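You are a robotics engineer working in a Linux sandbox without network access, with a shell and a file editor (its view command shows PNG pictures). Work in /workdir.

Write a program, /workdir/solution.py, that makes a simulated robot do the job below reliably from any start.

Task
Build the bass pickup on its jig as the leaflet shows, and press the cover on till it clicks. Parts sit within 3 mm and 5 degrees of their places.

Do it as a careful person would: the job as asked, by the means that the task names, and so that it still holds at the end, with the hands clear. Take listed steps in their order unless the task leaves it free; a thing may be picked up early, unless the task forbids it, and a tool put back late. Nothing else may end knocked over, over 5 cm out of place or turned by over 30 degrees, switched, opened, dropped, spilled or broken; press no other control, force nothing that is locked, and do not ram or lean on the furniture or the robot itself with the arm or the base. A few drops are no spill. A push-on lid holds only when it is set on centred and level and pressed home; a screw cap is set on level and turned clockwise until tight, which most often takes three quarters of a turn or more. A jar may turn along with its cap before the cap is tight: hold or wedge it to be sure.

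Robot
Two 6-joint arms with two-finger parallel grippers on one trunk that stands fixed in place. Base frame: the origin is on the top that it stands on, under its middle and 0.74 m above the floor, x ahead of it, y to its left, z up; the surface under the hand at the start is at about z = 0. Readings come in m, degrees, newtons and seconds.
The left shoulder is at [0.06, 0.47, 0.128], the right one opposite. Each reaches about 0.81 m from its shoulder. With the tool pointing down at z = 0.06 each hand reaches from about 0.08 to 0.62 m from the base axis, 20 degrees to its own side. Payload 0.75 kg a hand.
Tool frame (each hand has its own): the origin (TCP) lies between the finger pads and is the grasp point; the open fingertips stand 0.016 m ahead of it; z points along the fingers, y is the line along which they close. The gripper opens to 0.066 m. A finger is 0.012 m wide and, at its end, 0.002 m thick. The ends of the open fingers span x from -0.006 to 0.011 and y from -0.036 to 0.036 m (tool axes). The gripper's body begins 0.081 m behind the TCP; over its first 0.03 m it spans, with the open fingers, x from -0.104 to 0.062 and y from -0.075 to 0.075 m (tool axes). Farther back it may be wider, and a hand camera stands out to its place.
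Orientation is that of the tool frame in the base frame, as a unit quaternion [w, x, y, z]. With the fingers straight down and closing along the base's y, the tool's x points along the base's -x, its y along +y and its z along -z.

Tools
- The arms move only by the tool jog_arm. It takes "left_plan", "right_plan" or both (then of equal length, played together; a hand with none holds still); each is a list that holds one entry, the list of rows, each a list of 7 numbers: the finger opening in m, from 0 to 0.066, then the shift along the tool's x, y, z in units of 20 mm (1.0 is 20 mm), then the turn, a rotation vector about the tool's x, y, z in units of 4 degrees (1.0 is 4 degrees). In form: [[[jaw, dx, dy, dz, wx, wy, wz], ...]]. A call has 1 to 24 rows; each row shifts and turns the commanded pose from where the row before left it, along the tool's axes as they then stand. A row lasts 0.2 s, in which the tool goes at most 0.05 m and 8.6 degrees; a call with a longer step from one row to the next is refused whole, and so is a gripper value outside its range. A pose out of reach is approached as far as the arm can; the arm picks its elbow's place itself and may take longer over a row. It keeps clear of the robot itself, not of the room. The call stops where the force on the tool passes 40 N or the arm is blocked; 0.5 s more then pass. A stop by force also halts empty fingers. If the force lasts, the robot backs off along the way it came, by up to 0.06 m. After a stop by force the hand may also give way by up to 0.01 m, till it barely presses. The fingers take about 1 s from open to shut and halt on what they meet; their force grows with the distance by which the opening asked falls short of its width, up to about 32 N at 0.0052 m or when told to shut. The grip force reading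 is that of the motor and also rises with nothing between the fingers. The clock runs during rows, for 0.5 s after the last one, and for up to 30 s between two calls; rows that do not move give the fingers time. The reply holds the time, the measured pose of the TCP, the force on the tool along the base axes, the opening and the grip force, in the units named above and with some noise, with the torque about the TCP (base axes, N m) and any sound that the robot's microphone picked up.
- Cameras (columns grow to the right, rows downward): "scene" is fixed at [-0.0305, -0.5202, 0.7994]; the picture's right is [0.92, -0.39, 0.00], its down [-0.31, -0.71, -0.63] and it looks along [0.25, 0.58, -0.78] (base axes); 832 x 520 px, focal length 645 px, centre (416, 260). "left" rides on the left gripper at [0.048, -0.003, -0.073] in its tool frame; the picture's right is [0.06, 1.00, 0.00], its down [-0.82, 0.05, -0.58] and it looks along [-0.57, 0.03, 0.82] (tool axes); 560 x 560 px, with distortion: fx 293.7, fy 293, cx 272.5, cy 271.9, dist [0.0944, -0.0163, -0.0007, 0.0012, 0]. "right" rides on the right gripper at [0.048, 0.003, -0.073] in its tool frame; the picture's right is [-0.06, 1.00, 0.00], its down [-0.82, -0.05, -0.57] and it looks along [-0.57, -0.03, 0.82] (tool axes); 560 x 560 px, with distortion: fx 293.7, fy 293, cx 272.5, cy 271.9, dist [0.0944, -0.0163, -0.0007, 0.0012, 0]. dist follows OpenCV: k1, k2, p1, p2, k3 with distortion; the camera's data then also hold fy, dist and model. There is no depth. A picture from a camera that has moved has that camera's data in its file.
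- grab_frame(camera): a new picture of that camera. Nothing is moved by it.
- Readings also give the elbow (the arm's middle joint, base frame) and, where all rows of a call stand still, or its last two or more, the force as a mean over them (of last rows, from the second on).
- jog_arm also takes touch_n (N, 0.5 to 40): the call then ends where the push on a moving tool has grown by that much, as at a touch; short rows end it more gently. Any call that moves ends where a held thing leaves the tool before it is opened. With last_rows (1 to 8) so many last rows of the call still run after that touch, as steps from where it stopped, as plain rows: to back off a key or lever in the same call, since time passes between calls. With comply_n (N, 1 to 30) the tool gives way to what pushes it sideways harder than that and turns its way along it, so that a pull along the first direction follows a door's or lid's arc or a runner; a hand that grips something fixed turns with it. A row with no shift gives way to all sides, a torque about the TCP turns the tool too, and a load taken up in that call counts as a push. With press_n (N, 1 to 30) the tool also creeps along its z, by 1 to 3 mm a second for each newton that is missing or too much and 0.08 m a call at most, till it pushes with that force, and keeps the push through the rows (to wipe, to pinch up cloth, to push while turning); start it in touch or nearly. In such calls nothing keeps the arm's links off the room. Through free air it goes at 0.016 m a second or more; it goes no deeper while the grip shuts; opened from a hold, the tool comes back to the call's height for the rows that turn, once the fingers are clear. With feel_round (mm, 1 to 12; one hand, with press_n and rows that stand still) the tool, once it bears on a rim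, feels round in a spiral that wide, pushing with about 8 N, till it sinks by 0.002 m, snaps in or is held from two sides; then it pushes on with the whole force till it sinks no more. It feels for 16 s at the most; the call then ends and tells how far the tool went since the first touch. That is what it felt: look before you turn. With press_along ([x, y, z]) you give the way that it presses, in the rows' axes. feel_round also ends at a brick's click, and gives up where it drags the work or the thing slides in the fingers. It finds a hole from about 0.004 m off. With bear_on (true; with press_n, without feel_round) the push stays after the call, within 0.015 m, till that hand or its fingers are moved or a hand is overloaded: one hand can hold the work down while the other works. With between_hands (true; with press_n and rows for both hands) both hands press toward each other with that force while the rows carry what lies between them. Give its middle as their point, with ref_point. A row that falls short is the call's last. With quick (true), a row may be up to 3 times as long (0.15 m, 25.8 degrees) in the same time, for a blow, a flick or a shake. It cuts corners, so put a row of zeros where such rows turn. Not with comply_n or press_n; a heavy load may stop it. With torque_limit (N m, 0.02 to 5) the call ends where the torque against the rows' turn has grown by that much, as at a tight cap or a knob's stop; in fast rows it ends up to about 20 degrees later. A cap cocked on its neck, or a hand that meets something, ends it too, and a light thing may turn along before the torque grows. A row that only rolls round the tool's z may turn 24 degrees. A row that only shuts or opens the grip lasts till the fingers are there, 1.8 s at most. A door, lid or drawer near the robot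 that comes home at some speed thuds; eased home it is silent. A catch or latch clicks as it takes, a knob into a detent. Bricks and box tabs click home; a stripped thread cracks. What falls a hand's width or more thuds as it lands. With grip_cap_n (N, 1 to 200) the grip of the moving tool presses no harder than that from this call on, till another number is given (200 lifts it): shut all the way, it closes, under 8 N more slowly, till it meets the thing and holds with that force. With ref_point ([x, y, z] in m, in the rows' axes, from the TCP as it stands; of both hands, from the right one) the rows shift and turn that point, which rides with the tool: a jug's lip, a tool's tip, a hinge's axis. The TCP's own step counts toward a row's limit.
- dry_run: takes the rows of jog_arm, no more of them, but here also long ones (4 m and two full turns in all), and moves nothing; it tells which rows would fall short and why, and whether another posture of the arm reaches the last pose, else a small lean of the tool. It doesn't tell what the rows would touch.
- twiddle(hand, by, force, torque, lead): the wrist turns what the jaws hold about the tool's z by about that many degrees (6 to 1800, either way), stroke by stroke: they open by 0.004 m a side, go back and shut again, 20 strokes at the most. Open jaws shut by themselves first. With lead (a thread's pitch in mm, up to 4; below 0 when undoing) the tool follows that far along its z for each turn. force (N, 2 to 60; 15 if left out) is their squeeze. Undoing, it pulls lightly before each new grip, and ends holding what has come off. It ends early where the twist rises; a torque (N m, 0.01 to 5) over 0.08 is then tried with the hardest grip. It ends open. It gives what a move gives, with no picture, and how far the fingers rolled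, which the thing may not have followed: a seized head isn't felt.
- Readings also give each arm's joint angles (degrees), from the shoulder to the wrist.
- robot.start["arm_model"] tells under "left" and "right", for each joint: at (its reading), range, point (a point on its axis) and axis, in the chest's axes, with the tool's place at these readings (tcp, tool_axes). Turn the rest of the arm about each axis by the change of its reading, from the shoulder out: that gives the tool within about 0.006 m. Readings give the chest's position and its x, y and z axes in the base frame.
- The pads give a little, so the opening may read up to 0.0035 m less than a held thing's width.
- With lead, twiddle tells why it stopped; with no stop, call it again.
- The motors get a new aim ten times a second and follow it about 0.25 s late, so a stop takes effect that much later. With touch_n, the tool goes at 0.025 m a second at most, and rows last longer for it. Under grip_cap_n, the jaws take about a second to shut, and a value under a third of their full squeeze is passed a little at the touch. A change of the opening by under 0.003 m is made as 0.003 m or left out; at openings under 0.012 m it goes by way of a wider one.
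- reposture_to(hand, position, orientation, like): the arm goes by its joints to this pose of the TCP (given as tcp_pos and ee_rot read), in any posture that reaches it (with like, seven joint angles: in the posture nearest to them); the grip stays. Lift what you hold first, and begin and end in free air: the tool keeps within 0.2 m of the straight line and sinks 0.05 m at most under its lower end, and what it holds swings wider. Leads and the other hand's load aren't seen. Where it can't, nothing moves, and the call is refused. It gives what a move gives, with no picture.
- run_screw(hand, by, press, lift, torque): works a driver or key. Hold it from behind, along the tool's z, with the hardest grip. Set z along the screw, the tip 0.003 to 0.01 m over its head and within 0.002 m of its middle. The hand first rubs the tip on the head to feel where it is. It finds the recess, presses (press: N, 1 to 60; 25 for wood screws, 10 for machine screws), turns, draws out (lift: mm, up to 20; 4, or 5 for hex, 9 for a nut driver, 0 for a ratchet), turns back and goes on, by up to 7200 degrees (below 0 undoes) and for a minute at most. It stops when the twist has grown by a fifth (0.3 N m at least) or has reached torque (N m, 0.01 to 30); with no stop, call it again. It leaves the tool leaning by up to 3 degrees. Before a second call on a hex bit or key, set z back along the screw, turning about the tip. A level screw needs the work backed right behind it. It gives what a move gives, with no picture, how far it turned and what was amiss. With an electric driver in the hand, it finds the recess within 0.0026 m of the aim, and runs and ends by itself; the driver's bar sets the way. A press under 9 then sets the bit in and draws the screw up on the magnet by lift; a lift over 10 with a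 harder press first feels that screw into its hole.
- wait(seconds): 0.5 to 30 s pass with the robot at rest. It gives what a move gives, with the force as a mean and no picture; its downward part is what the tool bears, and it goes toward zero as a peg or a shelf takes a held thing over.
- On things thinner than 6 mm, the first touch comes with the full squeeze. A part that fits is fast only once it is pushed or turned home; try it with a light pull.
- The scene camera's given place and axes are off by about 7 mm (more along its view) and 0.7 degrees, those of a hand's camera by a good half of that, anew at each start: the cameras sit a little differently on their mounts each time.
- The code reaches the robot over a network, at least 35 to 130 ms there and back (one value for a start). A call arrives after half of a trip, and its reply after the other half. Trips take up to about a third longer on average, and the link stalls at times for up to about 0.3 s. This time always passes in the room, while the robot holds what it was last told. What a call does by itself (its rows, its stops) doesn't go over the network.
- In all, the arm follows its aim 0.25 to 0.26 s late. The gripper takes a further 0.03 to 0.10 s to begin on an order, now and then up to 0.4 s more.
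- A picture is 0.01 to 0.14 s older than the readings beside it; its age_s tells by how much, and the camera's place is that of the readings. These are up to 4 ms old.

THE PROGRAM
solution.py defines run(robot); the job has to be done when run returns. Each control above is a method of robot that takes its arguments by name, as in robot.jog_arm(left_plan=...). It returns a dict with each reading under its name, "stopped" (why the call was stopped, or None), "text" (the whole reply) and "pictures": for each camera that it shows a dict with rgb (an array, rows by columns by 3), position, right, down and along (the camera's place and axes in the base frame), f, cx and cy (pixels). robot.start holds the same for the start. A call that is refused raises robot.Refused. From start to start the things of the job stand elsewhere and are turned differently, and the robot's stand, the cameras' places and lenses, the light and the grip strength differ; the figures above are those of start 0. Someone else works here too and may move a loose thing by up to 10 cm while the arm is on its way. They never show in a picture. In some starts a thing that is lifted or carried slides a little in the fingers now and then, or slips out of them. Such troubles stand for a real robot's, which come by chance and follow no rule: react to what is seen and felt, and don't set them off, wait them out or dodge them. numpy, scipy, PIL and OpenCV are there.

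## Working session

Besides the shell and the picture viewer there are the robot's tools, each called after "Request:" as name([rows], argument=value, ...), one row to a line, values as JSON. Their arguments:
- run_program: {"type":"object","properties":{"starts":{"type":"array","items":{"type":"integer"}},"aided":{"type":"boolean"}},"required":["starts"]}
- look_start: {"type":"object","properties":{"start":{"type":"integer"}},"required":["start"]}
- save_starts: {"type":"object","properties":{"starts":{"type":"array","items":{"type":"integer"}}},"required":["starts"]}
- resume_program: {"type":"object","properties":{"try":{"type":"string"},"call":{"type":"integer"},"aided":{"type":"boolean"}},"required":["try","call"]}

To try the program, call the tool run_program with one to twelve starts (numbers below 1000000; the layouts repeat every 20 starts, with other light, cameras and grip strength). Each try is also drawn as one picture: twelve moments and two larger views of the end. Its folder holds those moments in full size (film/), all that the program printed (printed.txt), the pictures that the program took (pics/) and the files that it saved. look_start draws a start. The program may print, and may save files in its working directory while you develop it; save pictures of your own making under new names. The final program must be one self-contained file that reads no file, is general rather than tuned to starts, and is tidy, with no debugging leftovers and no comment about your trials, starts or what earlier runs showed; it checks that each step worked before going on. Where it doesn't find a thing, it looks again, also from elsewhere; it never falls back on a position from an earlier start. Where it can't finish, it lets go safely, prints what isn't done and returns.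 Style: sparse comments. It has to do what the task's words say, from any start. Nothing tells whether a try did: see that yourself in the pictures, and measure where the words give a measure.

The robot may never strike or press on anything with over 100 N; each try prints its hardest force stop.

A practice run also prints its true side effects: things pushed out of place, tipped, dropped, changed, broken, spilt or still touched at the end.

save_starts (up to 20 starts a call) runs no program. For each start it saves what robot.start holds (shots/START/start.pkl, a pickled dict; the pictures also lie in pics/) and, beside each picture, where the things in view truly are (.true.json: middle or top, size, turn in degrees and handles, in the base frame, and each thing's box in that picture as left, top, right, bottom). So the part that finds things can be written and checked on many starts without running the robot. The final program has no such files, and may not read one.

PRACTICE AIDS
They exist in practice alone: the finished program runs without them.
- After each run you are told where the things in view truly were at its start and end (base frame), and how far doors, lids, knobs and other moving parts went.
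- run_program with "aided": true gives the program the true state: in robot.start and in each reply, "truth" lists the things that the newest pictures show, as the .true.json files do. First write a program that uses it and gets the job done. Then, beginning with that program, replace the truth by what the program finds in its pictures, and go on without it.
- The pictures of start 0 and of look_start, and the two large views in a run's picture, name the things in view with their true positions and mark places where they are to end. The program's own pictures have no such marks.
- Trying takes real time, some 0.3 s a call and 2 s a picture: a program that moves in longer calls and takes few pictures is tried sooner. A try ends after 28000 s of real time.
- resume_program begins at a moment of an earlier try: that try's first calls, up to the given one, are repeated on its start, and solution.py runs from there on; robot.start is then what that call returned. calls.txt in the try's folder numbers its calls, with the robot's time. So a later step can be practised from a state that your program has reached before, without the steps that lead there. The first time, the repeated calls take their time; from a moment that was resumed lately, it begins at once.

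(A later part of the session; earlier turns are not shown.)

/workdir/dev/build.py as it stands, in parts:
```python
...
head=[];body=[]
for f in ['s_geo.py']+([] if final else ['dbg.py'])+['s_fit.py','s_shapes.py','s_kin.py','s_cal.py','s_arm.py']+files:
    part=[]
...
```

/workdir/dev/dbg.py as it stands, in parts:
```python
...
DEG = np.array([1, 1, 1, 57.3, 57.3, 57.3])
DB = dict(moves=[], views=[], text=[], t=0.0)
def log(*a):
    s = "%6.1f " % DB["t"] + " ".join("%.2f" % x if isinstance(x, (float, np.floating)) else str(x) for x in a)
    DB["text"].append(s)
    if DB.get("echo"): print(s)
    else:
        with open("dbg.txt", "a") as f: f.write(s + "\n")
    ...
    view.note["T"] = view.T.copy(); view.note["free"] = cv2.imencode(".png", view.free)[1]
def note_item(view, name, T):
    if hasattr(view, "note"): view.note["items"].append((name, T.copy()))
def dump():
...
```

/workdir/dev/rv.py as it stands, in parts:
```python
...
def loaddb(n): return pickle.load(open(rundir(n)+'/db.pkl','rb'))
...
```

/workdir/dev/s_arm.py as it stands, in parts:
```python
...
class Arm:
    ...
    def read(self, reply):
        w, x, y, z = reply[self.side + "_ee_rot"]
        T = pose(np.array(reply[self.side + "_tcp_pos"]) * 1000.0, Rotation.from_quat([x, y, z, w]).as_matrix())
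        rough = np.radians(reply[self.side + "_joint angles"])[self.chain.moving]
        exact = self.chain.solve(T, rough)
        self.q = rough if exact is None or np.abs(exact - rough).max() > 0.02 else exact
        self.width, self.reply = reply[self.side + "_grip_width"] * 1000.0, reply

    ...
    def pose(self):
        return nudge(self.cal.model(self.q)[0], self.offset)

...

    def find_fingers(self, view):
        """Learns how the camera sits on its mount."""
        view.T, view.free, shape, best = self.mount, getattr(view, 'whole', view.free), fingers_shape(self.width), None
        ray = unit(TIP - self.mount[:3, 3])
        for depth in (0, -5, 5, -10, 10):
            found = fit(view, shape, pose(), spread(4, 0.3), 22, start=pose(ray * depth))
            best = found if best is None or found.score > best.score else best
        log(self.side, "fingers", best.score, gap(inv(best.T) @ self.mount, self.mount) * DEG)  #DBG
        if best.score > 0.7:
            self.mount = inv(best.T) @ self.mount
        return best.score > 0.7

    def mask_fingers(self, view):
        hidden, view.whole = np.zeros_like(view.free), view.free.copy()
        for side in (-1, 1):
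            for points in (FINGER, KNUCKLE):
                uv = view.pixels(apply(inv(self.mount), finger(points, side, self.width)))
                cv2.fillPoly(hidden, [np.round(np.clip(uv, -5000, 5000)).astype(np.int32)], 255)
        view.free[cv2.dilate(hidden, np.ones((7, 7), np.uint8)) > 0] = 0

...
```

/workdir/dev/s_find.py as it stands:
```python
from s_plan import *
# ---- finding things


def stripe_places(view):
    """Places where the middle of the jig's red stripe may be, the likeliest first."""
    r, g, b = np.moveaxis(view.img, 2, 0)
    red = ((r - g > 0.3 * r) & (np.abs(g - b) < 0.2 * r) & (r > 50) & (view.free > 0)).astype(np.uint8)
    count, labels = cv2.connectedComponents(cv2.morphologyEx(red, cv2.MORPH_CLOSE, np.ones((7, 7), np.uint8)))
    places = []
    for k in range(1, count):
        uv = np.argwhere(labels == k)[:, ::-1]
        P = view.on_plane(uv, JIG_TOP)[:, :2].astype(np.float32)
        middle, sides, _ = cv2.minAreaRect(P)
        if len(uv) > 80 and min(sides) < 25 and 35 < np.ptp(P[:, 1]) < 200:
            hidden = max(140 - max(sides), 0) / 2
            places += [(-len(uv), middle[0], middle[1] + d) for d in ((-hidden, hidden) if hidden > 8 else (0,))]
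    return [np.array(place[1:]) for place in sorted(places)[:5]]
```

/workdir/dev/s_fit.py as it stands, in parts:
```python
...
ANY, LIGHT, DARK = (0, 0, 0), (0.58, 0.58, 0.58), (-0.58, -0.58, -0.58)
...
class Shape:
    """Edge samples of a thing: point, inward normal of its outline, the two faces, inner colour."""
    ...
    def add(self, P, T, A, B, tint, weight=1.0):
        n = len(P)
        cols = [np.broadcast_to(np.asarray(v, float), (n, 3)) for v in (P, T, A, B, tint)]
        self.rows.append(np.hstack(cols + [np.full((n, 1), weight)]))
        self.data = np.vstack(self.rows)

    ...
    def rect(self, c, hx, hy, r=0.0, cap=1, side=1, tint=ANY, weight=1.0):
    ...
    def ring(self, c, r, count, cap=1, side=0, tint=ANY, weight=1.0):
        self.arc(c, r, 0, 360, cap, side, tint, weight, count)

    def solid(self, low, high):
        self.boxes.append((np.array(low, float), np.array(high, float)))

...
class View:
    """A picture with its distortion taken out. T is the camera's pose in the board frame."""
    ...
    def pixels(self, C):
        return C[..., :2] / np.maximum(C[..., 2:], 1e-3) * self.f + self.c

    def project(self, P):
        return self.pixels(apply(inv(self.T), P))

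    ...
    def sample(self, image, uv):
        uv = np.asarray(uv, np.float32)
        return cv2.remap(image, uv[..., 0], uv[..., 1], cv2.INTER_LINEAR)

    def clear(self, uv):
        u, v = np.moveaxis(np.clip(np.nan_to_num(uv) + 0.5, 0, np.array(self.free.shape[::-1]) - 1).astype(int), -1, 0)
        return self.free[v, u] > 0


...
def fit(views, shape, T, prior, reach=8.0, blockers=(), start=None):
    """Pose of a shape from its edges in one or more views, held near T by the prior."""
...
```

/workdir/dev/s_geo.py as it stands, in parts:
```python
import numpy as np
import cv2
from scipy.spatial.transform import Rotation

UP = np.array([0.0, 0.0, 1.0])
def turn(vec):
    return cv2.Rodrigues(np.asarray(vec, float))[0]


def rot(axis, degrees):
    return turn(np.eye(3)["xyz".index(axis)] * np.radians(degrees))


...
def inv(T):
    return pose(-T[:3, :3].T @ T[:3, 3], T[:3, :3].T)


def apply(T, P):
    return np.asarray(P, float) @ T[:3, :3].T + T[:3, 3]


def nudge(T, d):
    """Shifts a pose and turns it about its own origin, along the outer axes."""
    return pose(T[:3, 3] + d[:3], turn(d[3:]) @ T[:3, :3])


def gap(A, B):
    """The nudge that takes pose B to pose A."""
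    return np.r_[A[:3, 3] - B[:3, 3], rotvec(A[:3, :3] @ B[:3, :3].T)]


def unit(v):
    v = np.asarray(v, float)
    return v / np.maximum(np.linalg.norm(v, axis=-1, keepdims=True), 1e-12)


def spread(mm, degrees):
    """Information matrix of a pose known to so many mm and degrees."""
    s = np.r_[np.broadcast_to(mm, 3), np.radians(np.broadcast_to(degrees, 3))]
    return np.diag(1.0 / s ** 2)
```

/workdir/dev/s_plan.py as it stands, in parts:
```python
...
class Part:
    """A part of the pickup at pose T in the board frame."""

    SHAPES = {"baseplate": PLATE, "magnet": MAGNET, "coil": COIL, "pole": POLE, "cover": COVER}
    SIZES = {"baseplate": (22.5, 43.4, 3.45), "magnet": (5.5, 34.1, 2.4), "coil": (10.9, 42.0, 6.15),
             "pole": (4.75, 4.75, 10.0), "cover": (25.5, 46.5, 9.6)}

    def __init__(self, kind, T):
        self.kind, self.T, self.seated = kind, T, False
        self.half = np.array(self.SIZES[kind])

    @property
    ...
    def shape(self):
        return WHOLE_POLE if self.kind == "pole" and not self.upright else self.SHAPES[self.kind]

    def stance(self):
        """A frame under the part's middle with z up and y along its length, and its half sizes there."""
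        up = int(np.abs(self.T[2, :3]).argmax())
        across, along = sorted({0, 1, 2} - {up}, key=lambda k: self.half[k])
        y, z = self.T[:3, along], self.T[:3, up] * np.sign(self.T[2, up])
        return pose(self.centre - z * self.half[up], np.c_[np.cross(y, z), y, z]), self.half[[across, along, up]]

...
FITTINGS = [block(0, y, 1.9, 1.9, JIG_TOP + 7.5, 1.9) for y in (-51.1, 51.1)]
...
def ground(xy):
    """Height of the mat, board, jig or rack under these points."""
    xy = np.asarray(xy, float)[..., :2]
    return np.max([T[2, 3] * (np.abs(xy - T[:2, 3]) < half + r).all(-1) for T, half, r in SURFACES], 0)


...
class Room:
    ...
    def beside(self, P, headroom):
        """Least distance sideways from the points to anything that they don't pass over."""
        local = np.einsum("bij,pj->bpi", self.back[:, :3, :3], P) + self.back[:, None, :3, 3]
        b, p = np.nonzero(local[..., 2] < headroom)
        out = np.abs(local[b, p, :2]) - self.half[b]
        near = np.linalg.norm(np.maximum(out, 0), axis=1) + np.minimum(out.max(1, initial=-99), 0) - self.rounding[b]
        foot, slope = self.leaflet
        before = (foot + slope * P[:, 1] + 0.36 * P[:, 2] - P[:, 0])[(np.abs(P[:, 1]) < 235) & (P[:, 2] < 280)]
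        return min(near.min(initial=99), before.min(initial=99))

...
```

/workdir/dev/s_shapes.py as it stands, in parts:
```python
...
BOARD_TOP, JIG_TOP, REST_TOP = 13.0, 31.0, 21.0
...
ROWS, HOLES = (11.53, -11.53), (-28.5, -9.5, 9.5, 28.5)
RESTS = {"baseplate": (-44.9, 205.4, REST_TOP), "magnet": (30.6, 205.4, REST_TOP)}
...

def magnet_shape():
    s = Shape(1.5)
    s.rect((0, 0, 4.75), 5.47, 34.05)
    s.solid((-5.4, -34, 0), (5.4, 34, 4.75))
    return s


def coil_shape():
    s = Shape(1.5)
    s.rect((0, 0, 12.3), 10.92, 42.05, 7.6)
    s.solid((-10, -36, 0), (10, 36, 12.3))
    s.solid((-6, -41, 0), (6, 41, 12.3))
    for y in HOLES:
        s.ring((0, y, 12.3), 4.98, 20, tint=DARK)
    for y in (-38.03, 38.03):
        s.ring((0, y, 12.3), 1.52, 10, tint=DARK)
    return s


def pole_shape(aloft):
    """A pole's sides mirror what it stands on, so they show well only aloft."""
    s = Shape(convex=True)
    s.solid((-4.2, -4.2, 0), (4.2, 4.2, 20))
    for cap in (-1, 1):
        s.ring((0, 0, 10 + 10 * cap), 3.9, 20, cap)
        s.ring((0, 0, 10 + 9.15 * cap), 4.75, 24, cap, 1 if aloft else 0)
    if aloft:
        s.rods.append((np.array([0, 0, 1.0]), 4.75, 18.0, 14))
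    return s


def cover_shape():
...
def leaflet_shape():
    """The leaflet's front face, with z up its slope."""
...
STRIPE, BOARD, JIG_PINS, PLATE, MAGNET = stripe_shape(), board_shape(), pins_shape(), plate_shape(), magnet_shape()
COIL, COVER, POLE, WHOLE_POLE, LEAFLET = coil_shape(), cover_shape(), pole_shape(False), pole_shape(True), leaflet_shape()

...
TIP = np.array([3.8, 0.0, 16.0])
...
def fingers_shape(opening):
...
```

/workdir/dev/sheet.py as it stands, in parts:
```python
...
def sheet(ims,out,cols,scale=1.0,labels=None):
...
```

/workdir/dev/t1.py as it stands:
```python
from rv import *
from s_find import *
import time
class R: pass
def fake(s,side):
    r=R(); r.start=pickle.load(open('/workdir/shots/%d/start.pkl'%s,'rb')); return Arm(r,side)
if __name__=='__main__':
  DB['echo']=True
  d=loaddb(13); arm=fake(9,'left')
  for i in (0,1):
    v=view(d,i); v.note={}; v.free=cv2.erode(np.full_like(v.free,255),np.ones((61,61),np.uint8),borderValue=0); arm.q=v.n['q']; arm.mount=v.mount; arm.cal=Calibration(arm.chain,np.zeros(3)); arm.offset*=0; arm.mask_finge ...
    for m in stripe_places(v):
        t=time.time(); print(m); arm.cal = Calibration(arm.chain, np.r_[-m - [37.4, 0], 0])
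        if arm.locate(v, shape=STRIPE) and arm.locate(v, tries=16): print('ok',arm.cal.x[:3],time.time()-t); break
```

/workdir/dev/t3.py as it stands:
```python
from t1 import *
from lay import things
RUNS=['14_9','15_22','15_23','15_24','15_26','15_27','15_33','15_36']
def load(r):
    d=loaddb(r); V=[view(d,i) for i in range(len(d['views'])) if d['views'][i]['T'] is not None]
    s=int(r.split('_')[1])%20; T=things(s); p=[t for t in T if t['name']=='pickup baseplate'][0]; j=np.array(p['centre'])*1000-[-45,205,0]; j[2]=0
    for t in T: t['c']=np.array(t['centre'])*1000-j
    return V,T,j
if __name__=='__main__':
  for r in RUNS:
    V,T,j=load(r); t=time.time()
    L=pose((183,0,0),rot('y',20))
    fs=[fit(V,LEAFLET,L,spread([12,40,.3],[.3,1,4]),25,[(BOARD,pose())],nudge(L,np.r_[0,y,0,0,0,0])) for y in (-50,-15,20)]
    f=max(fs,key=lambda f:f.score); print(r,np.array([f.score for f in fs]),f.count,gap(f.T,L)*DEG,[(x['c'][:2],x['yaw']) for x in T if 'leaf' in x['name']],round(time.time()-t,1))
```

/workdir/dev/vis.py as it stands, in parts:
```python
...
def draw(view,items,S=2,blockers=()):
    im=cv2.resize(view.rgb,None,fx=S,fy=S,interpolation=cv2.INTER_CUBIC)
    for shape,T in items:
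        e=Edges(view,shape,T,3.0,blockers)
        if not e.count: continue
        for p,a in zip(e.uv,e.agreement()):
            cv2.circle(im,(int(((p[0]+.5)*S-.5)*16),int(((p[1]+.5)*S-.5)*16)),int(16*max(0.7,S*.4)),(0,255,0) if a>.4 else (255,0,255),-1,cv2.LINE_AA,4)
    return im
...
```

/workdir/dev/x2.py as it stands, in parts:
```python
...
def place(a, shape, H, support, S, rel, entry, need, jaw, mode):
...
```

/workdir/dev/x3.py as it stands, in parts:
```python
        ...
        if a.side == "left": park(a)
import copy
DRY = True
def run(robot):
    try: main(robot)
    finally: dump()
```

View /workdir/dev/a.png

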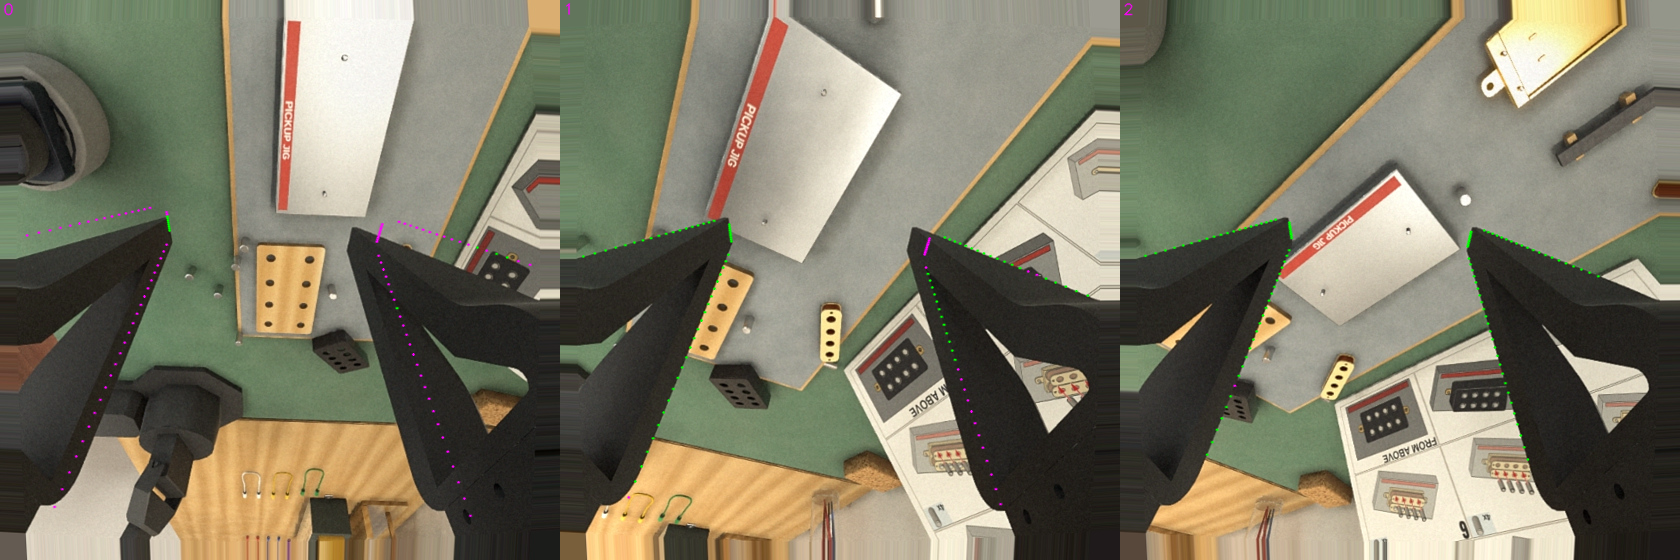

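```bash
cd /workdir/dev; python - <<'EOF'
s=open('s_arm.py').read()
a=s.index('    def find_fingers'); b=s.index('    def mask_fingers')
s=s[:a]+'''    def find_fingers(self, view):
        """Learns how the camera sits on its mount from the fingers' dark outline."""
        view, shape, best = copy.copy(view), fingers_shape(self.width), None
        grey = view.img.max(2)
        dark = np.percentile(grey[len(grey) // 2:], 30)
        view.T, view.img = self.mount, np.dstack([np.clip(grey, 1.4 * dark + 5, 2 * dark + 60)] * 3)
        ray = unit(TIP - self.mount[:3, 3])
        for depth in (0, -7, 7, -14, 14, -21, 21):
            for aside in (0, -5, 5):
                found = fit(view, shape, pose(), spread(6, 0.3), 25, start=pose(ray * depth + [0, aside, 0]))
                best = found if best is None or found.score > best.score else best
            if best.score > 0.93:
                break
        log(self.side, "fingers", best.score, gap(inv(best.T) @ self.mount, self.mount) * DEG)  #DBG
        if best.score > 0.82:
            self.mount = inv(best.T) @ self.mount
        return best.score > 0.82

'''+s[b:]
open('s_arm.py','w').write(s)
s=open('s_geo.py').read()
s=s.replace("import numpy as np\nimport cv2\n","import copy\n\nimport cv2\nimport numpy as np\n")
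open('s_geo.py','w').write(s)
EOF
cat > t4.py <<'EOF'
from t3 import *
out=[]
for s in range(20):
    for side in ('left','right'):
        a=fake(s,side); m=a.mount.copy(); a.find_fingers(View(a.robot.start['pictures'][side])); out.append(DB['text'][-1].split()[3])
print(' '.join(out))
for r in RUNS:
    d=loaddb(r)
    for side in ('left','right'):
        res=[]
        for i in [i for i,n in enumerate(d['views']) if n['side']==side][:4]:
            v=view(d,i); v.free=cv2.erode(np.full_like(v.free,255),np.ones((41,41),np.uint8),borderValue=0)
            a=fake(0,side); m=a.mount.copy(); a.find_fingers(v); res.append(np.r_[float(DB['text'][-1].split()[3]),apply(a.mount,(0,0,0))-m[:3,3],apply(inv(a.mount),TIP)])
        res=np.array(res); print(r,side,res[:,0].min(),res.mean(0)[1:4],res.std(0)[4:])
EOF
time python t4.py; rm -f dbg.txt
```

```text
0.96 0.95 0.96 0.94 0.88 0.94 0.96 0.92 0.93 0.96 0.77 0.95 0.89 0.89 0.91 0.92 0.87 0.89 0.98 0.96 0.94 0.97 0.93 0.90 0.94 0.95 0.83 0.95 0.97 0.86 0.85 0.88 0.97 0.99 0.84 0.90 0.97 0.89 0.93 0.92
14_9 left 0.79 [-2.6  -0.33  2.46] [0.07 0.18 1.98]
14_9 right 0.83 [ 3.39  4.29 -2.73] [0.04 0.06 0.1 ]
15_22 left 0.86 [ 0.3   0.15 -4.15] [0.03 0.05 0.07]
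15_22 right 0.84 [-0.41 -1.81 -6.52] [0.02 0.08 0.13]
15_23 left 0.91 [ 0.76 -0.91 -0.29] [0.04 0.04 0.16]
15_23 right 0.9 [-1.79 -2.46 -1.8 ] [0.04 0.09 0.12]
15_24 left 0.9 [-6.24 -3.84 -0.32] [0.03 0.04 0.05]
15_24 right 0.91 [-1.76 -1.84  6.03] [0.02 0.03 0.07]
15_26 left 0.87 [ 0.01 -2.03 -6.32] [0.05 0.06 0.15]
15_26 right 0.85 [ 1.15  3.03 -5.55] [0.02 0.03 0.06]
15_27 left 0.92 [ 5.37  3.74 -7.71] [0.05 0.06 0.12]
15_27 right 0.92 [1.85 1.31 4.99] [0.01 0.02 0.01]
15_33 left 0.8 [ 0.61  2.34 -3.28] [1.81 0.86 1.7 ]
15_33 right 0.77 [ 0.53 -0.33  2.13] [0.37 0.98 0.84]
15_36 left 0.91 [-1.1   0.71 -1.97] [0.04 0.06 0.13]
15_36 right 0.93 [ 0.16  0.04 -1.67] [0.02 0.04 0.09]
real	0m34.398s
user	0m34.568s
sys	0m1.199s
```

```bash
cd /workdir/dev; python - <<'EOF'
s=open('s_arm.py').read()
a=s.index('    def find_fingers'); b=s.index('        log(self.side, "fingers"')
s=s[:a]+'''    def find_fingers(self, view):
        """Learns how the camera sits on its mount from the fingers' dark outline."""
        view, outline, shape, best = copy.copy(view), copy.copy(view), fingers_shape(self.width), None
        grey = view.img.max(2)
        outline.img = np.dstack([np.maximum(grey, 1.4 * np.percentile(grey[len(grey) // 2:], 25) + 5)] * 3)
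        view.T = outline.T = self.mount
        ray = unit(TIP - self.mount[:3, 3])
        for depth in (0, -7, 7, -14, 14, -21, 21):
            for aside in (0, -5, 5):
                found = fit(outline, shape, pose(), spread(6, 0.3), 25, start=pose(ray * depth + [0, aside, 0]))
                found = fit(view, shape, pose(), spread(6, 0.3), 4, start=found.T)
                best = found if best is None or found.score > best.score else best
            if best.score > 0.93:
                break
'''+s[b:]
open('s_arm.py','w').write(s)
EOF
python t4.py; rm -f dbg.txt
```

```text
0.98 0.97 0.98 0.98 0.93 0.98 0.99 0.96 0.97 0.99 0.97 0.97 0.93 0.96 0.91 0.99 0.90 0.93 0.99 0.99 0.98 0.99 0.95 0.91 0.95 0.97 0.86 0.97 0.98 0.92 0.87 0.89 0.98 0.99 0.89 0.92 0.98 0.94 0.98 0.97
14_9 left 0.87 [-3.45 -0.16  3.2 ] [0.03 0.02 0.11]
14_9 right 0.88 [ 3.39  4.02 -2.8 ] [0.01 0.   0.03]
15_22 left 0.88 [ 0.35  0.36 -4.02] [0.01 0.02 0.02]
15_22 right 0.87 [-0.45 -2.04 -6.28] [0.01 0.02 0.04]
15_23 left 0.94 [ 0.83 -0.54 -0.22] [0.01 0.01 0.04]
15_23 right 0.94 [-1.83 -2.61 -1.58] [0.01 0.01 0.02]
15_24 left 0.93 [-6.19 -3.66 -0.23] [0.01 0.01 0.03]
15_24 right 0.95 [-1.72 -1.98  6.08] [0.01 0.01 0.02]
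15_26 left 0.95 [ 0.08 -1.89 -6.31] [0.02 0.03 0.09]
15_26 right 0.88 [ 1.18  2.85 -5.69] [0.   0.01 0.01]
15_27 left 0.95 [ 5.38  3.86 -7.55] [0.01 0.01 0.02]
15_27 right 0.95 [1.9  1.11 5.14] [0.01 0.01 0.02]
15_33 left 0.9 [ 0.92  3.24 -4.44] [0.01 0.02 0.02]
15_33 right 0.86 [ 0.74 -0.55  2.73] [0.01 0.01 0.02]
15_36 left 0.94 [-1.08  0.83 -1.79] [0.01 0.01 0.01]
15_36 right 0.96 [ 0.18 -0.09 -1.57] [0.   0.01 0.02]
```

```bash
cd /workdir/dev; python - <<'EOF'
s=open('s_find.py').read()
s+='''

def find_leaflet(views):
    guess = pose((183, 0, 4.5), rot("y", 29))
    fits = [fit(views, LEAFLET, guess, spread([15, 50, 0.5], [0.3, 1, 4]), 25, [(BOARD, pose())], nudge(guess, np.r_[0, y, 0, 0, 0, 0]))
            for y in (-80, -50, -20, 10, 40)]
    best = max(fits, key=lambda found: found.score)
    return best.T if best.score > 0.5 else nudge(guess, np.r_[-15, 0, 0, 0, 0, 0])


def unmasked(view, boxes, margin=1):
    """Where the picture is free of these boxes, each a pose with its low and high corner."""
    hidden = np.zeros_like(view.free)
    for T, low, high in boxes:
        grid = np.stack(np.meshgrid(*np.linspace(low, high, 5).T), -1).reshape(-1, 3)
        C = apply(inv(view.T) @ T, grid)
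        uv = np.clip(view.pixels(C[C[:, 2] > 10]), -5000, 5000).astype(np.int32)
        if len(uv) > 2:
            cv2.fillConvexPoly(hidden, cv2.convexHull(uv), 255)
    return view.free & ~cv2.dilate(hidden, np.ones((2 * margin + 1,) * 2, np.uint8))


class Chart:
    """The direction of edges at a given height, seen from above and averaged over views."""

    def __init__(self, views, masks, low, high, z, step):
        self.low, self.step = np.array(low, float), step
        X, Y = np.meshgrid(*(np.arange(a, b, step) for a, b in zip(low, high)), indexing="ij")
        self.P = np.dstack([X, Y, np.full_like(X, z, float)])
        self.field, self.weight = np.zeros(X.shape + (2,), np.float32), np.zeros(X.shape, np.float32)
        for view, mask in zip(views, masks):
            ray = (view.T[:3, 3] - self.P).astype(np.float32)
            far = np.linalg.norm(ray, axis=2)
            C = -ray @ view.T[:3, :3].astype(np.float32)
            uv = view.pixels(C).astype(np.float32)
            seen = (view.sample(mask, uv) > 250) & (C[..., 2] > 10)
            weight = cv2.erode(seen.astype(np.float32), np.ones((3, 3))) * (ray[..., 2] / far) ** 4 / np.maximum(far / 220, 1) ** 2
            shrink = step * view.f / (view.T[2, 3] - z)
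            img = view.sample(cv2.GaussianBlur(view.img, (0, 0), 0.4 * shrink), uv)
            gx, gy = (cv2.Sobel(img, -1, *d, scale=1 / 8) for d in ((0, 1), (1, 0)))
            xx, yy, xy = ((a * b).sum(2) for a, b in ((gx, gx), (gy, gy), (gx, gy)))
            level = (1.5 + 0.02 * img.mean(2)) ** 2
            self.field += np.dstack([xx - yy, 2 * xy]) * (weight / (xx + yy + level))[..., None]
            self.weight += weight
        self.field /= self.weight[..., None] + 0.08

    def scores(self, outline, yaw):
        """How well the edges (rows of x, y, their direction and weight) match at each place."""
        xy = outline[:, :2] @ rot("z", yaw)[:2, :2].T / self.step
        n = int(np.abs(xy).max()) + 2
        normal = 2 * (outline[:, 2] + np.radians(yaw + 90))
        total = 0
        for k, wave in enumerate((np.cos, np.sin)):
            kernel = np.zeros((2 * n + 1, 2 * n + 1), np.float32)
            np.add.at(kernel, tuple(np.round(xy + n).astype(int).T), wave(normal) * outline[:, 3])
            total = total + cv2.filter2D(self.field[..., k], -1, kernel, borderType=cv2.BORDER_CONSTANT)
        return total / outline[outline[:, 3] > 0, 3].sum()

    def peaks(self, outline, yaws, allowed, least, apart):
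        stack = np.array([self.scores(outline, yaw) for yaw in yaws])
        best = stack.max(0) * allowed
        top = (best > least) & (best >= cv2.dilate(best, np.ones((int(apart / self.step) | 1,) * 2)))
        return [(float(best[i, j]), self.P[i, j], yaws[stack[:, i, j].argmax()]) for i, j in np.argwhere(top)]


def outline_of(shape, above):
    D = shape.data[shape.data[:, 2] > above]
    return np.c_[D[:, :2], np.arctan2(D[:, 4], D[:, 3]), np.ones(len(D))]


def box_outline(hx, hy):
    """A long box, whose sides must not go on beyond its ends."""
    s = Shape(1.0)
    s.rect((0, 0, 0), hx, hy)
    beyond = [(x, i * (hy + d), np.pi / 2, -1) for x in (-hx, hx) for i in (-1, 1) for d in np.arange(3, 3 + hy / 2)]
    return np.vstack([outline_of(s, -1), beyond])


# Ways for a part to lie: its kind, its turn, the height of its middle and of its outline, the outline, the map's step and the turns to try
LIES = [("cover", np.eye(3), 9.6, 19.2, outline_of(COVER, 19), 2.0, np.arange(0, 180, 5)),
        ("baseplate", np.eye(3), 3.45, 6.6, outline_of(PLATE, 1), 2.0, np.arange(0, 180, 4)),
        ("coil", np.eye(3), 6.15, 12.3, outline_of(COIL, 12), 1.5, np.arange(0, 180, 4)),
        ("coil", rot("y", 90), 10.9, 21.8, box_outline(6.1, 39), 1.5, np.arange(0, 180, 4)),
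        ("magnet", np.eye(3), 2.4, 4.75, box_outline(5.5, 34), 1.5, np.arange(0, 180, 4)),
        ("pole", np.eye(3), 10.0, 19.6, outline_of(POLE, 19), 0.8, [0]),
        ("pole", rot("x", 90), 4.75, 6.0, box_outline(4.3, 10), 1.0, np.arange(0, 180, 12))]
'''
open('s_find.py','w').write(s)
s=open('s_plan.py').read()
a=s.index("        foot, slope = self.leaflet"); b=s.index("        return min(near.min")
s=s[:a]+'''        face = apply(inv(self.leaflet), P)
        before = -face[(np.abs(face[:, 1]) < 225) & (face[:, 2] < 310), 0]
'''+s[b:]
open('s_plan.py','w').write(s)
EOF
cat > t5.py <<'EOF'
from t3 import *
NAME={'cover':'pickup cover','baseplate':'pickup baseplate','coil':'pickup coil','magnet':'bar magnet','pole':'pole piece'}
def standins(j):
    return [(pose(-j),np.array(a,float),np.array(b,float)) for a,b in (((-55,-55,0),(55,55,70)),((-80,365,0),(165,575,40)),((-80,-575,0),(165,-365,40)))]
if __name__=='__main__':
  for r in (sys.argv[1:] or RUNS):
    V,T,j=load(r); L=find_leaflet(V)
    if r=='15_27': V=V[6:]
    masks=[unmasked(v,[(L,*LEAFLET.boxes[0])]+standins(j)) for v in V]; print(r)
    for kind,R,mid,top,outl,step,yaws in LIES:
        t=time.time(); c=[]
        for g in ((0,13) if kind not in('baseplate','magnet') else (21,)):
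            ch=Chart(V,masks,(-210,-400),(280,330),g+top,step)
            ok=cv2.dilate((ground(ch.P)==g).astype(np.uint8),np.ones((5,5)))>0 if g!=21 else 1
            c+=ch.peaks(outl,yaws,ok,0.12,9 if kind=='pole' else 25)
        c.sort(key=lambda x:-x[0]); tr=[x for x in T if x['name']==NAME[kind] and (x['tilt']>45)==(R[2,2]<.5)]
        hit=[max([x[0] for x in c if np.linalg.norm(x[1][:2]-u['c'][:2])<7] or [0]) for u in tr]
        false=[x for x in c if all(np.linalg.norm(x[1][:2]-u['c'][:2])>=7 for u in tr)][:3]
        print('  %-9s %d'%(kind,R[2,2]<.5),np.sort(hit),'false',' '.join('%.2f(%d,%d)'%(x[0],x[1][0],x[1][1]) for x in false),'%.1fs'%(time.time()-t))
EOF
python t5.py 14_9 15_22 15_24 15_27
```

```text
14_9
  cover     0 [0.56] false 0.37(92,-282) 0.37(-40,204) 0.32(58,104) 1.8s
  baseplate 0 [0.51] false 0.28(-46,-224) 0.27(-26,-238) 0.27(88,-290) 1.0s
  coil      0 [0.86 0.91] false 0.59(126,15) 0.58(79,113) 0.58(136,-22) 3.1s
  coil      1 [] false 0.60(-64,218) 0.55(30,201) 0.55(61,-277) 2.9s
  magnet    0 [0.64] false 0.67(-40,36) 0.66(-54,212) 0.59(-51,-271) 1.4s
  pole      0 [0.66 0.67 0.7  0.71 0.76 0.83 0.84] false 0.60(121,25) 0.60(-128,-198) 0.59(88,111) 3.2s
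  pole      1 [0] false 0.71(-102,-123) 0.55(-60,250) 0.50(-58,242) 3.2s
15_22
  cover     0 [0.73] false 0.46(96,-184) 0.39(112,-218) 0.35(84,-212) 1.4s
  baseplate 0 [0.52] false 0.28(2,-52) 0.27(-28,-240) 0.27(2,52) 0.8s
  coil      0 [0.85 0.85] false 0.57(130,-10) 0.57(112,-43) 0.55(121,188) 2.7s
  coil      1 [] false 0.68(-64,209) 0.60(78,-220) 0.59(-40,-269) 3.3s
  magnet    0 [0.65] false 0.67(-39,35) 0.66(-63,212) 0.65(-37,-38) 1.9s
  pole      0 [0.57 0.65 0.65 0.68 0.72 0.84 0.85] false 0.80(93,228) 0.76(126,-221) 0.76(118,-204) 3.2s
  pole      1 [0.87] false 0.56(102,-292) 0.56(91,233) 0.49(87,240) 3.4s
15_24
  cover     0 [0.79] false 0.47(74,-242) 0.44(106,-264) 0.38(76,-272) 1.3s
  baseplate 0 [0.54] false 0.28(-28,-240) 0.27(2,52) 0.26(2,-52) 0.8s
  coil      0 [0.36] false 0.45(-76,-164) 0.43(-78,206) 0.43(-78,-208) 2.5s
  coil      1 [0.76] false 0.72(-66,210) 0.61(69,-277) 0.57(-61,-221) 3.2s
  magnet    0 [0.64] false 0.73(162,89) 0.72(-64,207) 0.67(-39,38) 1.7s
  pole      0 [0.   0.68 0.7  0.7  0.7  0.74 0.77 0.87] false 0.71(205,248) 0.67(120,-259) 0.65(72,-227) 3.6s
  pole      1 [] false 0.49(-76,-130) 0.48(118,320) 0.47(206,242) 3.0s
15_27
  cover     0 [0.57] false 0.34(76,-318) 0.33(126,-150) 0.30(104,-160) 1.1s
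  baseplate 0 [0.28] false 0.28(-28,-240) 0.28(2,-52) 0.27(-26,-142) 0.7s
  coil      0 [0.38 0.87] false 0.59(108,-136) 0.56(126,-170) 0.45(-79,-191) 2.4s
  coil      1 [] false 0.64(-4,-82) 0.63(37,-319) 0.59(-93,-244) 2.4s
  magnet    0 [0.51] false 0.66(-93,-241) 0.63(-39,39) 0.63(-37,-34) 1.2s
  pole      0 [0.46 0.73 0.76 0.77 0.82 0.84 0.85] false 0.82(90,-318) 0.78(71,-331) 0.69(119,-162) 2.2s
  pole      1 [0.59] false 0.59(-79,-142) 0.53(-80,-131) 0.52(118,-153) 2.5s
```

```bash
cd /workdir/dev; python - <<'EOF'
s=open('s_shapes.py').read()
a=s.index('def magnet_shape'); b=s.index('def pole_shape')
s=s[:a]+'''def magnet_shape():
    s = Shape(1.5)
    s.rect((0, 0, 4.75), 5.47, 34.05)
    s.solid((-5.4, -34, 0), (5.4, 34, 4.75))
    return s


def coil_shape(faces):
    s = Shape(1.5)
    s.solid((-10, -36, 0), (10, 36, 12.3))
    s.solid((-6, -41, 0), (6, 41, 12.3))
    for cap in faces:
        z = 6.15 + 6.15 * cap
        s.rect((0, 0, z), 10.92, 42.05, 7.6, cap)
        for y in HOLES:
            s.ring((0, y, z), 4.98, 20, cap, tint=-cap * np.array(LIGHT))
        for y in (-38.03, 38.03):
            s.ring((0, y, z), 1.52, 10, cap, tint=-cap * np.array(LIGHT))
    return s


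'''+s[b:]
s=s.replace("COIL, COVER, POLE, WHOLE_POLE, LEAFLET = coil_shape(), cover_shape(), pole_shape(False), pole_shape(True), leaflet_shape()","COIL, WHOLE_COIL, POLE, WHOLE_POLE = coil_shape([1]), coil_shape([1, -1]), pole_shape(False), pole_shape(True)\nCOVER, LEAFLET = cover_shape(), leaflet_shape()")
open('s_shapes.py','w').write(s)
s=open('s_plan.py').read()
s=s.replace('''        return WHOLE_POLE if self.kind == "pole" and not self.upright else self.SHAPES[self.kind]
''','''        return self.SHAPES[self.kind][0 if self.upright else -1]

    @property
    def box(self):
        return self.T, self.half * [-1, -1.3 if self.kind == "baseplate" else -1, 0], self.half * [1, 1.3 if self.kind == "baseplate" else 1, 2]
''')
s=s.replace('''SHAPES = {"baseplate": PLATE, "magnet": MAGNET, "coil": COIL, "pole": POLE, "cover": COVER}''','''SHAPES = {"baseplate": [PLATE], "magnet": [MAGNET], "coil": [COIL, WHOLE_COIL], "pole": [POLE, WHOLE_POLE], "cover": [COVER]}''')
s=s.replace("self.kind, self.T, self.seated = kind, T, False","self.kind, self.T, self.seated, self.score = kind, T, False, 0.0")
open('s_plan.py','w').write(s)
s=open('s_find.py').read()
s+='''
COUNTS = {"baseplate": 1, "magnet": 1, "coil": 2, "pole": 8, "cover": 1}
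LEVELS = (0.0, BOARD_TOP, 20.55, JIG_TOP)
MARKS = [(pose((x, -189.25 + 36.03 * k, 20.55)), (-5, -5, 0), (5, 5, 0)) for x in (-46.86, -2.74) for k in (-1.5, -0.5, 0.5, 1.5)]
MARKS += [(pose((-37.4, 0, JIG_TOP)), (-5, -71, 0), (5, 71, 1))]
MARKS += [(T, (*-(half + r), -8), (*(half + r), 0)) for T, half, r in FITTINGS]


def blockers(parts, but=None):
    return [(BOARD, pose())] + [(part.shape, part.T) for part in parts if part is not but]


def measure(views, part, others, reach=6.0, doubt=4.0):
    """Fits a part's pose: resting level where it is thought to be, or else tipped."""
    def appeal(view):
        ray = view.T[:3, 3] - part.centre
        return view.clear(view.project(part.centre)) * ray[2] ** 2 / np.linalg.norm(ray) ** 3

    def attempt(prior, start=None):
        return fit(views, part.shape, part.T, prior, reach, others, start)

    views = sorted(views, key=appeal)[-3:]
    level = np.abs(part.T[2, :3]).max() > 0.999
    best = attempt(spread([doubt, doubt, 0.25], [0.25, 0.25, 2 * doubt]) if level else spread([doubt, doubt, 1.5], [2, 2, 2 * doubt]))
    if part.kind != "pole" and best.score < 0.8:
        for tip in ((0, 0), (12, 0), (-12, 0), (0, 12), (0, -12)):
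            R = turn(np.radians([*tip, 0]))
            found = attempt(spread(6, 9), pose(part.centre + R @ (part.T[:3, 3] - part.centre), R @ part.T[:3, :3]))
            best = found if found.score > best.score + (0.1 if best.info is not None and level else 0.02) else best
    for view in views:  #DBG
        note_item(view, part.shape, best.T)  #DBG
    return best


def overlap(a, b):
    F, half = b.stance()
    return (np.abs(apply(inv(F), a.centre) - UP * half[2]) < half + [3, 3, 1]).all()


def detect(views, known, scenery, low=(-210, -400), high=(280, 330), levels=LEVELS[:2]):
    """Parts that the views show besides the known ones."""
    found = []
    for kind, R, middle, top, outline, step, yaws in LIES:
        have = [part for part in known + found if part.kind == kind]
        if kind != "pole" and sum(part.score > 0.7 for part in have) >= COUNTS[kind]:
            continue
        masks = [unmasked(view, scenery + MARKS + [part.box for part in known + found]) for view in views]
        peaks = []
        for level in levels:
            chart = Chart(views, masks, low, high, level + top, step)
            allowed = cv2.dilate((ground(chart.P) == level).astype(np.uint8), np.ones((5, 5), np.uint8))
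            peaks += [(*peak, level) for peak in chart.peaks(outline, yaws, allowed, 0.25, 9 if kind == "pole" else 25)]
        for match, at, yaw, level in sorted(peaks, key=lambda peak: -peak[0])[:24 if kind == "pole" else 6]:
            turned = rot("z", yaw) @ R
            part = Part(kind, pose(np.r_[at[:2], level + middle] - turned[:, 2] * Part.SIZES[kind][2], turned))
            if not any(overlap(part, other) for other in known + found):
                fitted = measure(views, part, blockers(known + found))
                part.T, part.score, part.match, part.count = fitted.T, fitted.score, match, fitted.count
                if fitted.score > 0.5 and not any(overlap(part, other) for other in known + found):
                    found.append(part)
    return found
'''
open('s_find.py','w').write(s)
s=open('dbg.py').read()
s=s.replace('''def note_item(view, name, T):
    if hasattr(view, "note"): view.note["items"].append((name, T.copy()))''','''def note_item(view, shape, T):
    import sys
    G = sys.modules["s_shapes"].__dict__ if "s_shapes" in sys.modules else globals()
    if hasattr(view, "note"): view.note["items"].append(([k for k, v in G.items() if v is shape and k.isupper()][0], T.copy()))''')
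open('dbg.py','w').write(s)
EOF
cat > t6.py <<'EOF'
from t5 import *
for r in (sys.argv[1:] or RUNS):
    V,T,j=load(r); L=find_leaflet(V); t=time.time()
    if r=='15_27': V=V[:1]+V[6:]
    known=[Part(k,pose(RESTS[k])) for k in RESTS]
    for p in known: f=measure(V,p,blockers([])); p.T,p.score=f.T,f.score
    F=detect(V,known,[(L,*LEAFLET.boxes[0])]+standins(j)); print(r,'%.0fs'%(time.time()-t),[round(p.score,2) for p in known])
    used=[]; good=[];bad=[]
    for p in F:
        m=[u for u in T if u['name']==NAME[p.kind] and np.linalg.norm(u['c']-p.centre)<8]
        tag='%s%s %.2f/%.2f'%(p.kind[:3],'' if p.upright else '_',p.match,p.score)
        if m: used.append(m[0]); good.append(tag+' e%.1f'%np.linalg.norm(m[0]['c']-p.centre)+(' t%.0f/%d'%(np.degrees(np.arccos(np.abs(p.T[2,:3]).max())),m[0]['tilt']) if p.kind=='cover' else ''))
        else: bad.append(tag+str(np.round(p.centre).astype(int)))
    print('  ok',' | '.join(good)); print('  false',' | '.join(bad)); print('  missed',[(u['name'],u['c'],u['tilt']) for u in T if u['name'] in('pole piece','pickup coil','pickup cover') and not any(u is x for x in used)])
EOF
python t6.py
```

```text
14_9 14s [np.float64(0.68), np.float64(0.79)]
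  ok cov 0.56/0.84 e0.8 t12/12 | coi 0.91/0.82 e1.0 | coi 0.86/0.85 e1.1 | pol 0.84/0.66 e0.8 | pol 0.83/0.69 e0.4 | pol 0.76/0.60 e0.5 | pol 0.71/0.58 e0.4 | pol 0.70/0.71 e0.2 | pol 0.67/0.73 e0.6 | pol 0.66/0.64 e0.7
  false pol_ 0.36/0.52[121 315   5]
  missed [('pole piece', array([-100., -130.,    5.]), 90)]
15_22 11s [np.float64(0.77), np.float64(0.83)]
  ok cov 0.73/0.84 e0.5 t0/0 | coi 0.85/0.94 e0.7 | coi 0.85/0.90 e0.7 | pol 0.85/0.72 e0.3 | pol 0.84/0.79 e0.4 | pol 0.72/0.67 e0.3 | pol 0.68/0.75 e0.3 | pol 0.65/0.74 e0.6 | pol 0.65/0.73 e0.4 | pol 0.57/0.79 e0.2 | pol_ 0.87/0.64 e1.8
  false 
  missed []
15_23 11s [np.float64(0.78), np.float64(0.79)]
  ok cov 0.80/0.88 e0.5 t0/0 | coi 0.88/0.94 e0.7 | coi 0.87/0.96 e0.8 | pol 0.89/0.77 e0.4 | pol 0.86/0.80 e0.3 | pol 0.81/0.81 e0.1 | pol 0.76/0.74 e0.4 | pol 0.75/0.77 e0.3 | pol 0.74/0.76 e0.3 | pol_ 0.90/0.54 e1.2 | pol_ 0.86/0.66 e2.7
  false 
  missed []
15_24 15s [np.float64(0.73), np.float64(0.85)]
  ok cov 0.79/0.90 e0.4 t0/0 | coi 0.36/0.72 e1.2 | coi_ 0.76/0.71 e1.0 | pol 0.77/0.67 e0.5 | pol 0.74/0.72 e0.6 | pol 0.70/0.68 e0.6 | pol 0.70/0.73 e0.4 | pol 0.70/0.68 e0.1 | pol 0.68/0.67 e0.2
  false coi_ 0.42/0.51[ -85 -233    5] | coi_ 0.58/0.67[-78 222  11] | coi_ 0.53/0.72[ -57 -216   10] | pol_ 0.33/0.60[-45  66  18]
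  missed [('pole piece', array([  -3., -207.,   23.]), 0), ('pole piece', array([ -96., -249.,   10.]), 0)]
15_26 11s [np.float64(0.77), np.float64(0.88)]
  ok cov 0.75/0.89 e0.9 t0/0 | coi 0.87/0.90 e0.7 | coi 0.83/0.95 e1.1 | pol 0.88/0.72 e0.5 | pol 0.81/0.74 e0.3 | pol 0.80/0.73 e0.6 | pol 0.77/0.72 e0.2 | pol 0.72/0.75 e0.6 | pol 0.67/0.65 e0.3 | pol_ 0.61/0.61 e2.4
  false 
  missed []
15_27 12s [np.float64(0.73), np.float64(0.83)]
  ok cov 0.56/0.80 e0.9 t11/11 | coi 0.87/0.94 e1.0 | pol 0.81/0.78 e0.3 | pol 0.80/0.76 e0.2 | pol 0.78/0.78 e0.3 | pol 0.77/0.75 e0.3 | pol 0.73/0.73 e0.3 | pol 0.68/0.76 e0.2 | pol 0.46/0.67 e0.1 | pol_ 0.59/0.73 e3.3
  false coi_ 0.56/0.66[ -57 -219   10] | pol 0.36/0.69[111 229  23] | pol 0.34/0.72[125 241  23] | pol 0.31/0.80[148 270  10] | pol 0.30/0.74[139 253  23]
  missed [('pickup coil', array([136., 256.,  19.]), 0)]
15_33 12s [np.float64(0.74), np.float64(0.83)]
  ok cov 0.65/0.62 e1.2 t12/11 | coi 0.91/0.95 e0.8 | coi 0.85/0.91 e0.7 | pol 0.87/0.67 e0.6 | pol 0.75/0.72 e0.1 | pol 0.74/0.67 e0.5 | pol 0.70/0.66 e0.7 | pol 0.60/0.71 e0.2 | pol 0.55/0.72 e0.2 | pol 0.53/0.65 e0.8
  false pol_ 0.49/0.53[119 320   4] | pol_ 0.39/0.51[-34  74  18] | pol_ 0.36/0.53[149 -36   5] | pol_ 0.35/0.52[130 266  18]
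  missed []
15_36 11s [np.float64(0.76), np.float64(0.85)]
  ok cov 0.56/0.84 e0.9 t10/10 | coi 0.87/0.96 e1.1 | coi 0.85/0.91 e1.0 | pol 0.90/0.76 e0.2 | pol 0.84/0.75 e0.3 | pol 0.79/0.75 e0.4 | pol 0.79/0.69 e0.5 | pol 0.79/0.72 e0.3 | pol 0.67/0.77 e0.2 | pol 0.66/0.72 e0.7 | pol_ 0.78/0.62 e2.5
  false 
  missed []
```

```bash
cd /workdir/dev; cat > t7.py <<'EOF'
from t5 import *
ims=[];lab=[]
for r in ['14_9','15_22','15_23','15_26','15_27','15_36']:
    V,T,j=load(r)
    if r=='15_27': V=V[6:]
    for u in T:
        if u['name']=='pole piece' and u['tilt']>45:
            R=rot('z',u['yaw'])@rot('x',90); c=u['c'].copy(); c[2]=4.75; P=pose(c-R[:,2]*10,R)
            vs=sorted(V,key=lambda v:v.clear(v.project(c))*(v.T[2,3]-c[2])**2/np.linalg.norm(v.T[:3,3]-c)**3)[-3:]
            for v in vs:
                im=draw(v,[(WHOLE_POLE,P)],5,[(BOARD,pose())]); uv=v.project(c)*5+2
                ims.append(cv2.getRectSubPix(im,(240,240),tuple(uv))); lab.append(r+' '+v.name)
sheet(ims,'a.png',7,labels=lab)
EOF
python t7.py
```

```text
(no output)
```

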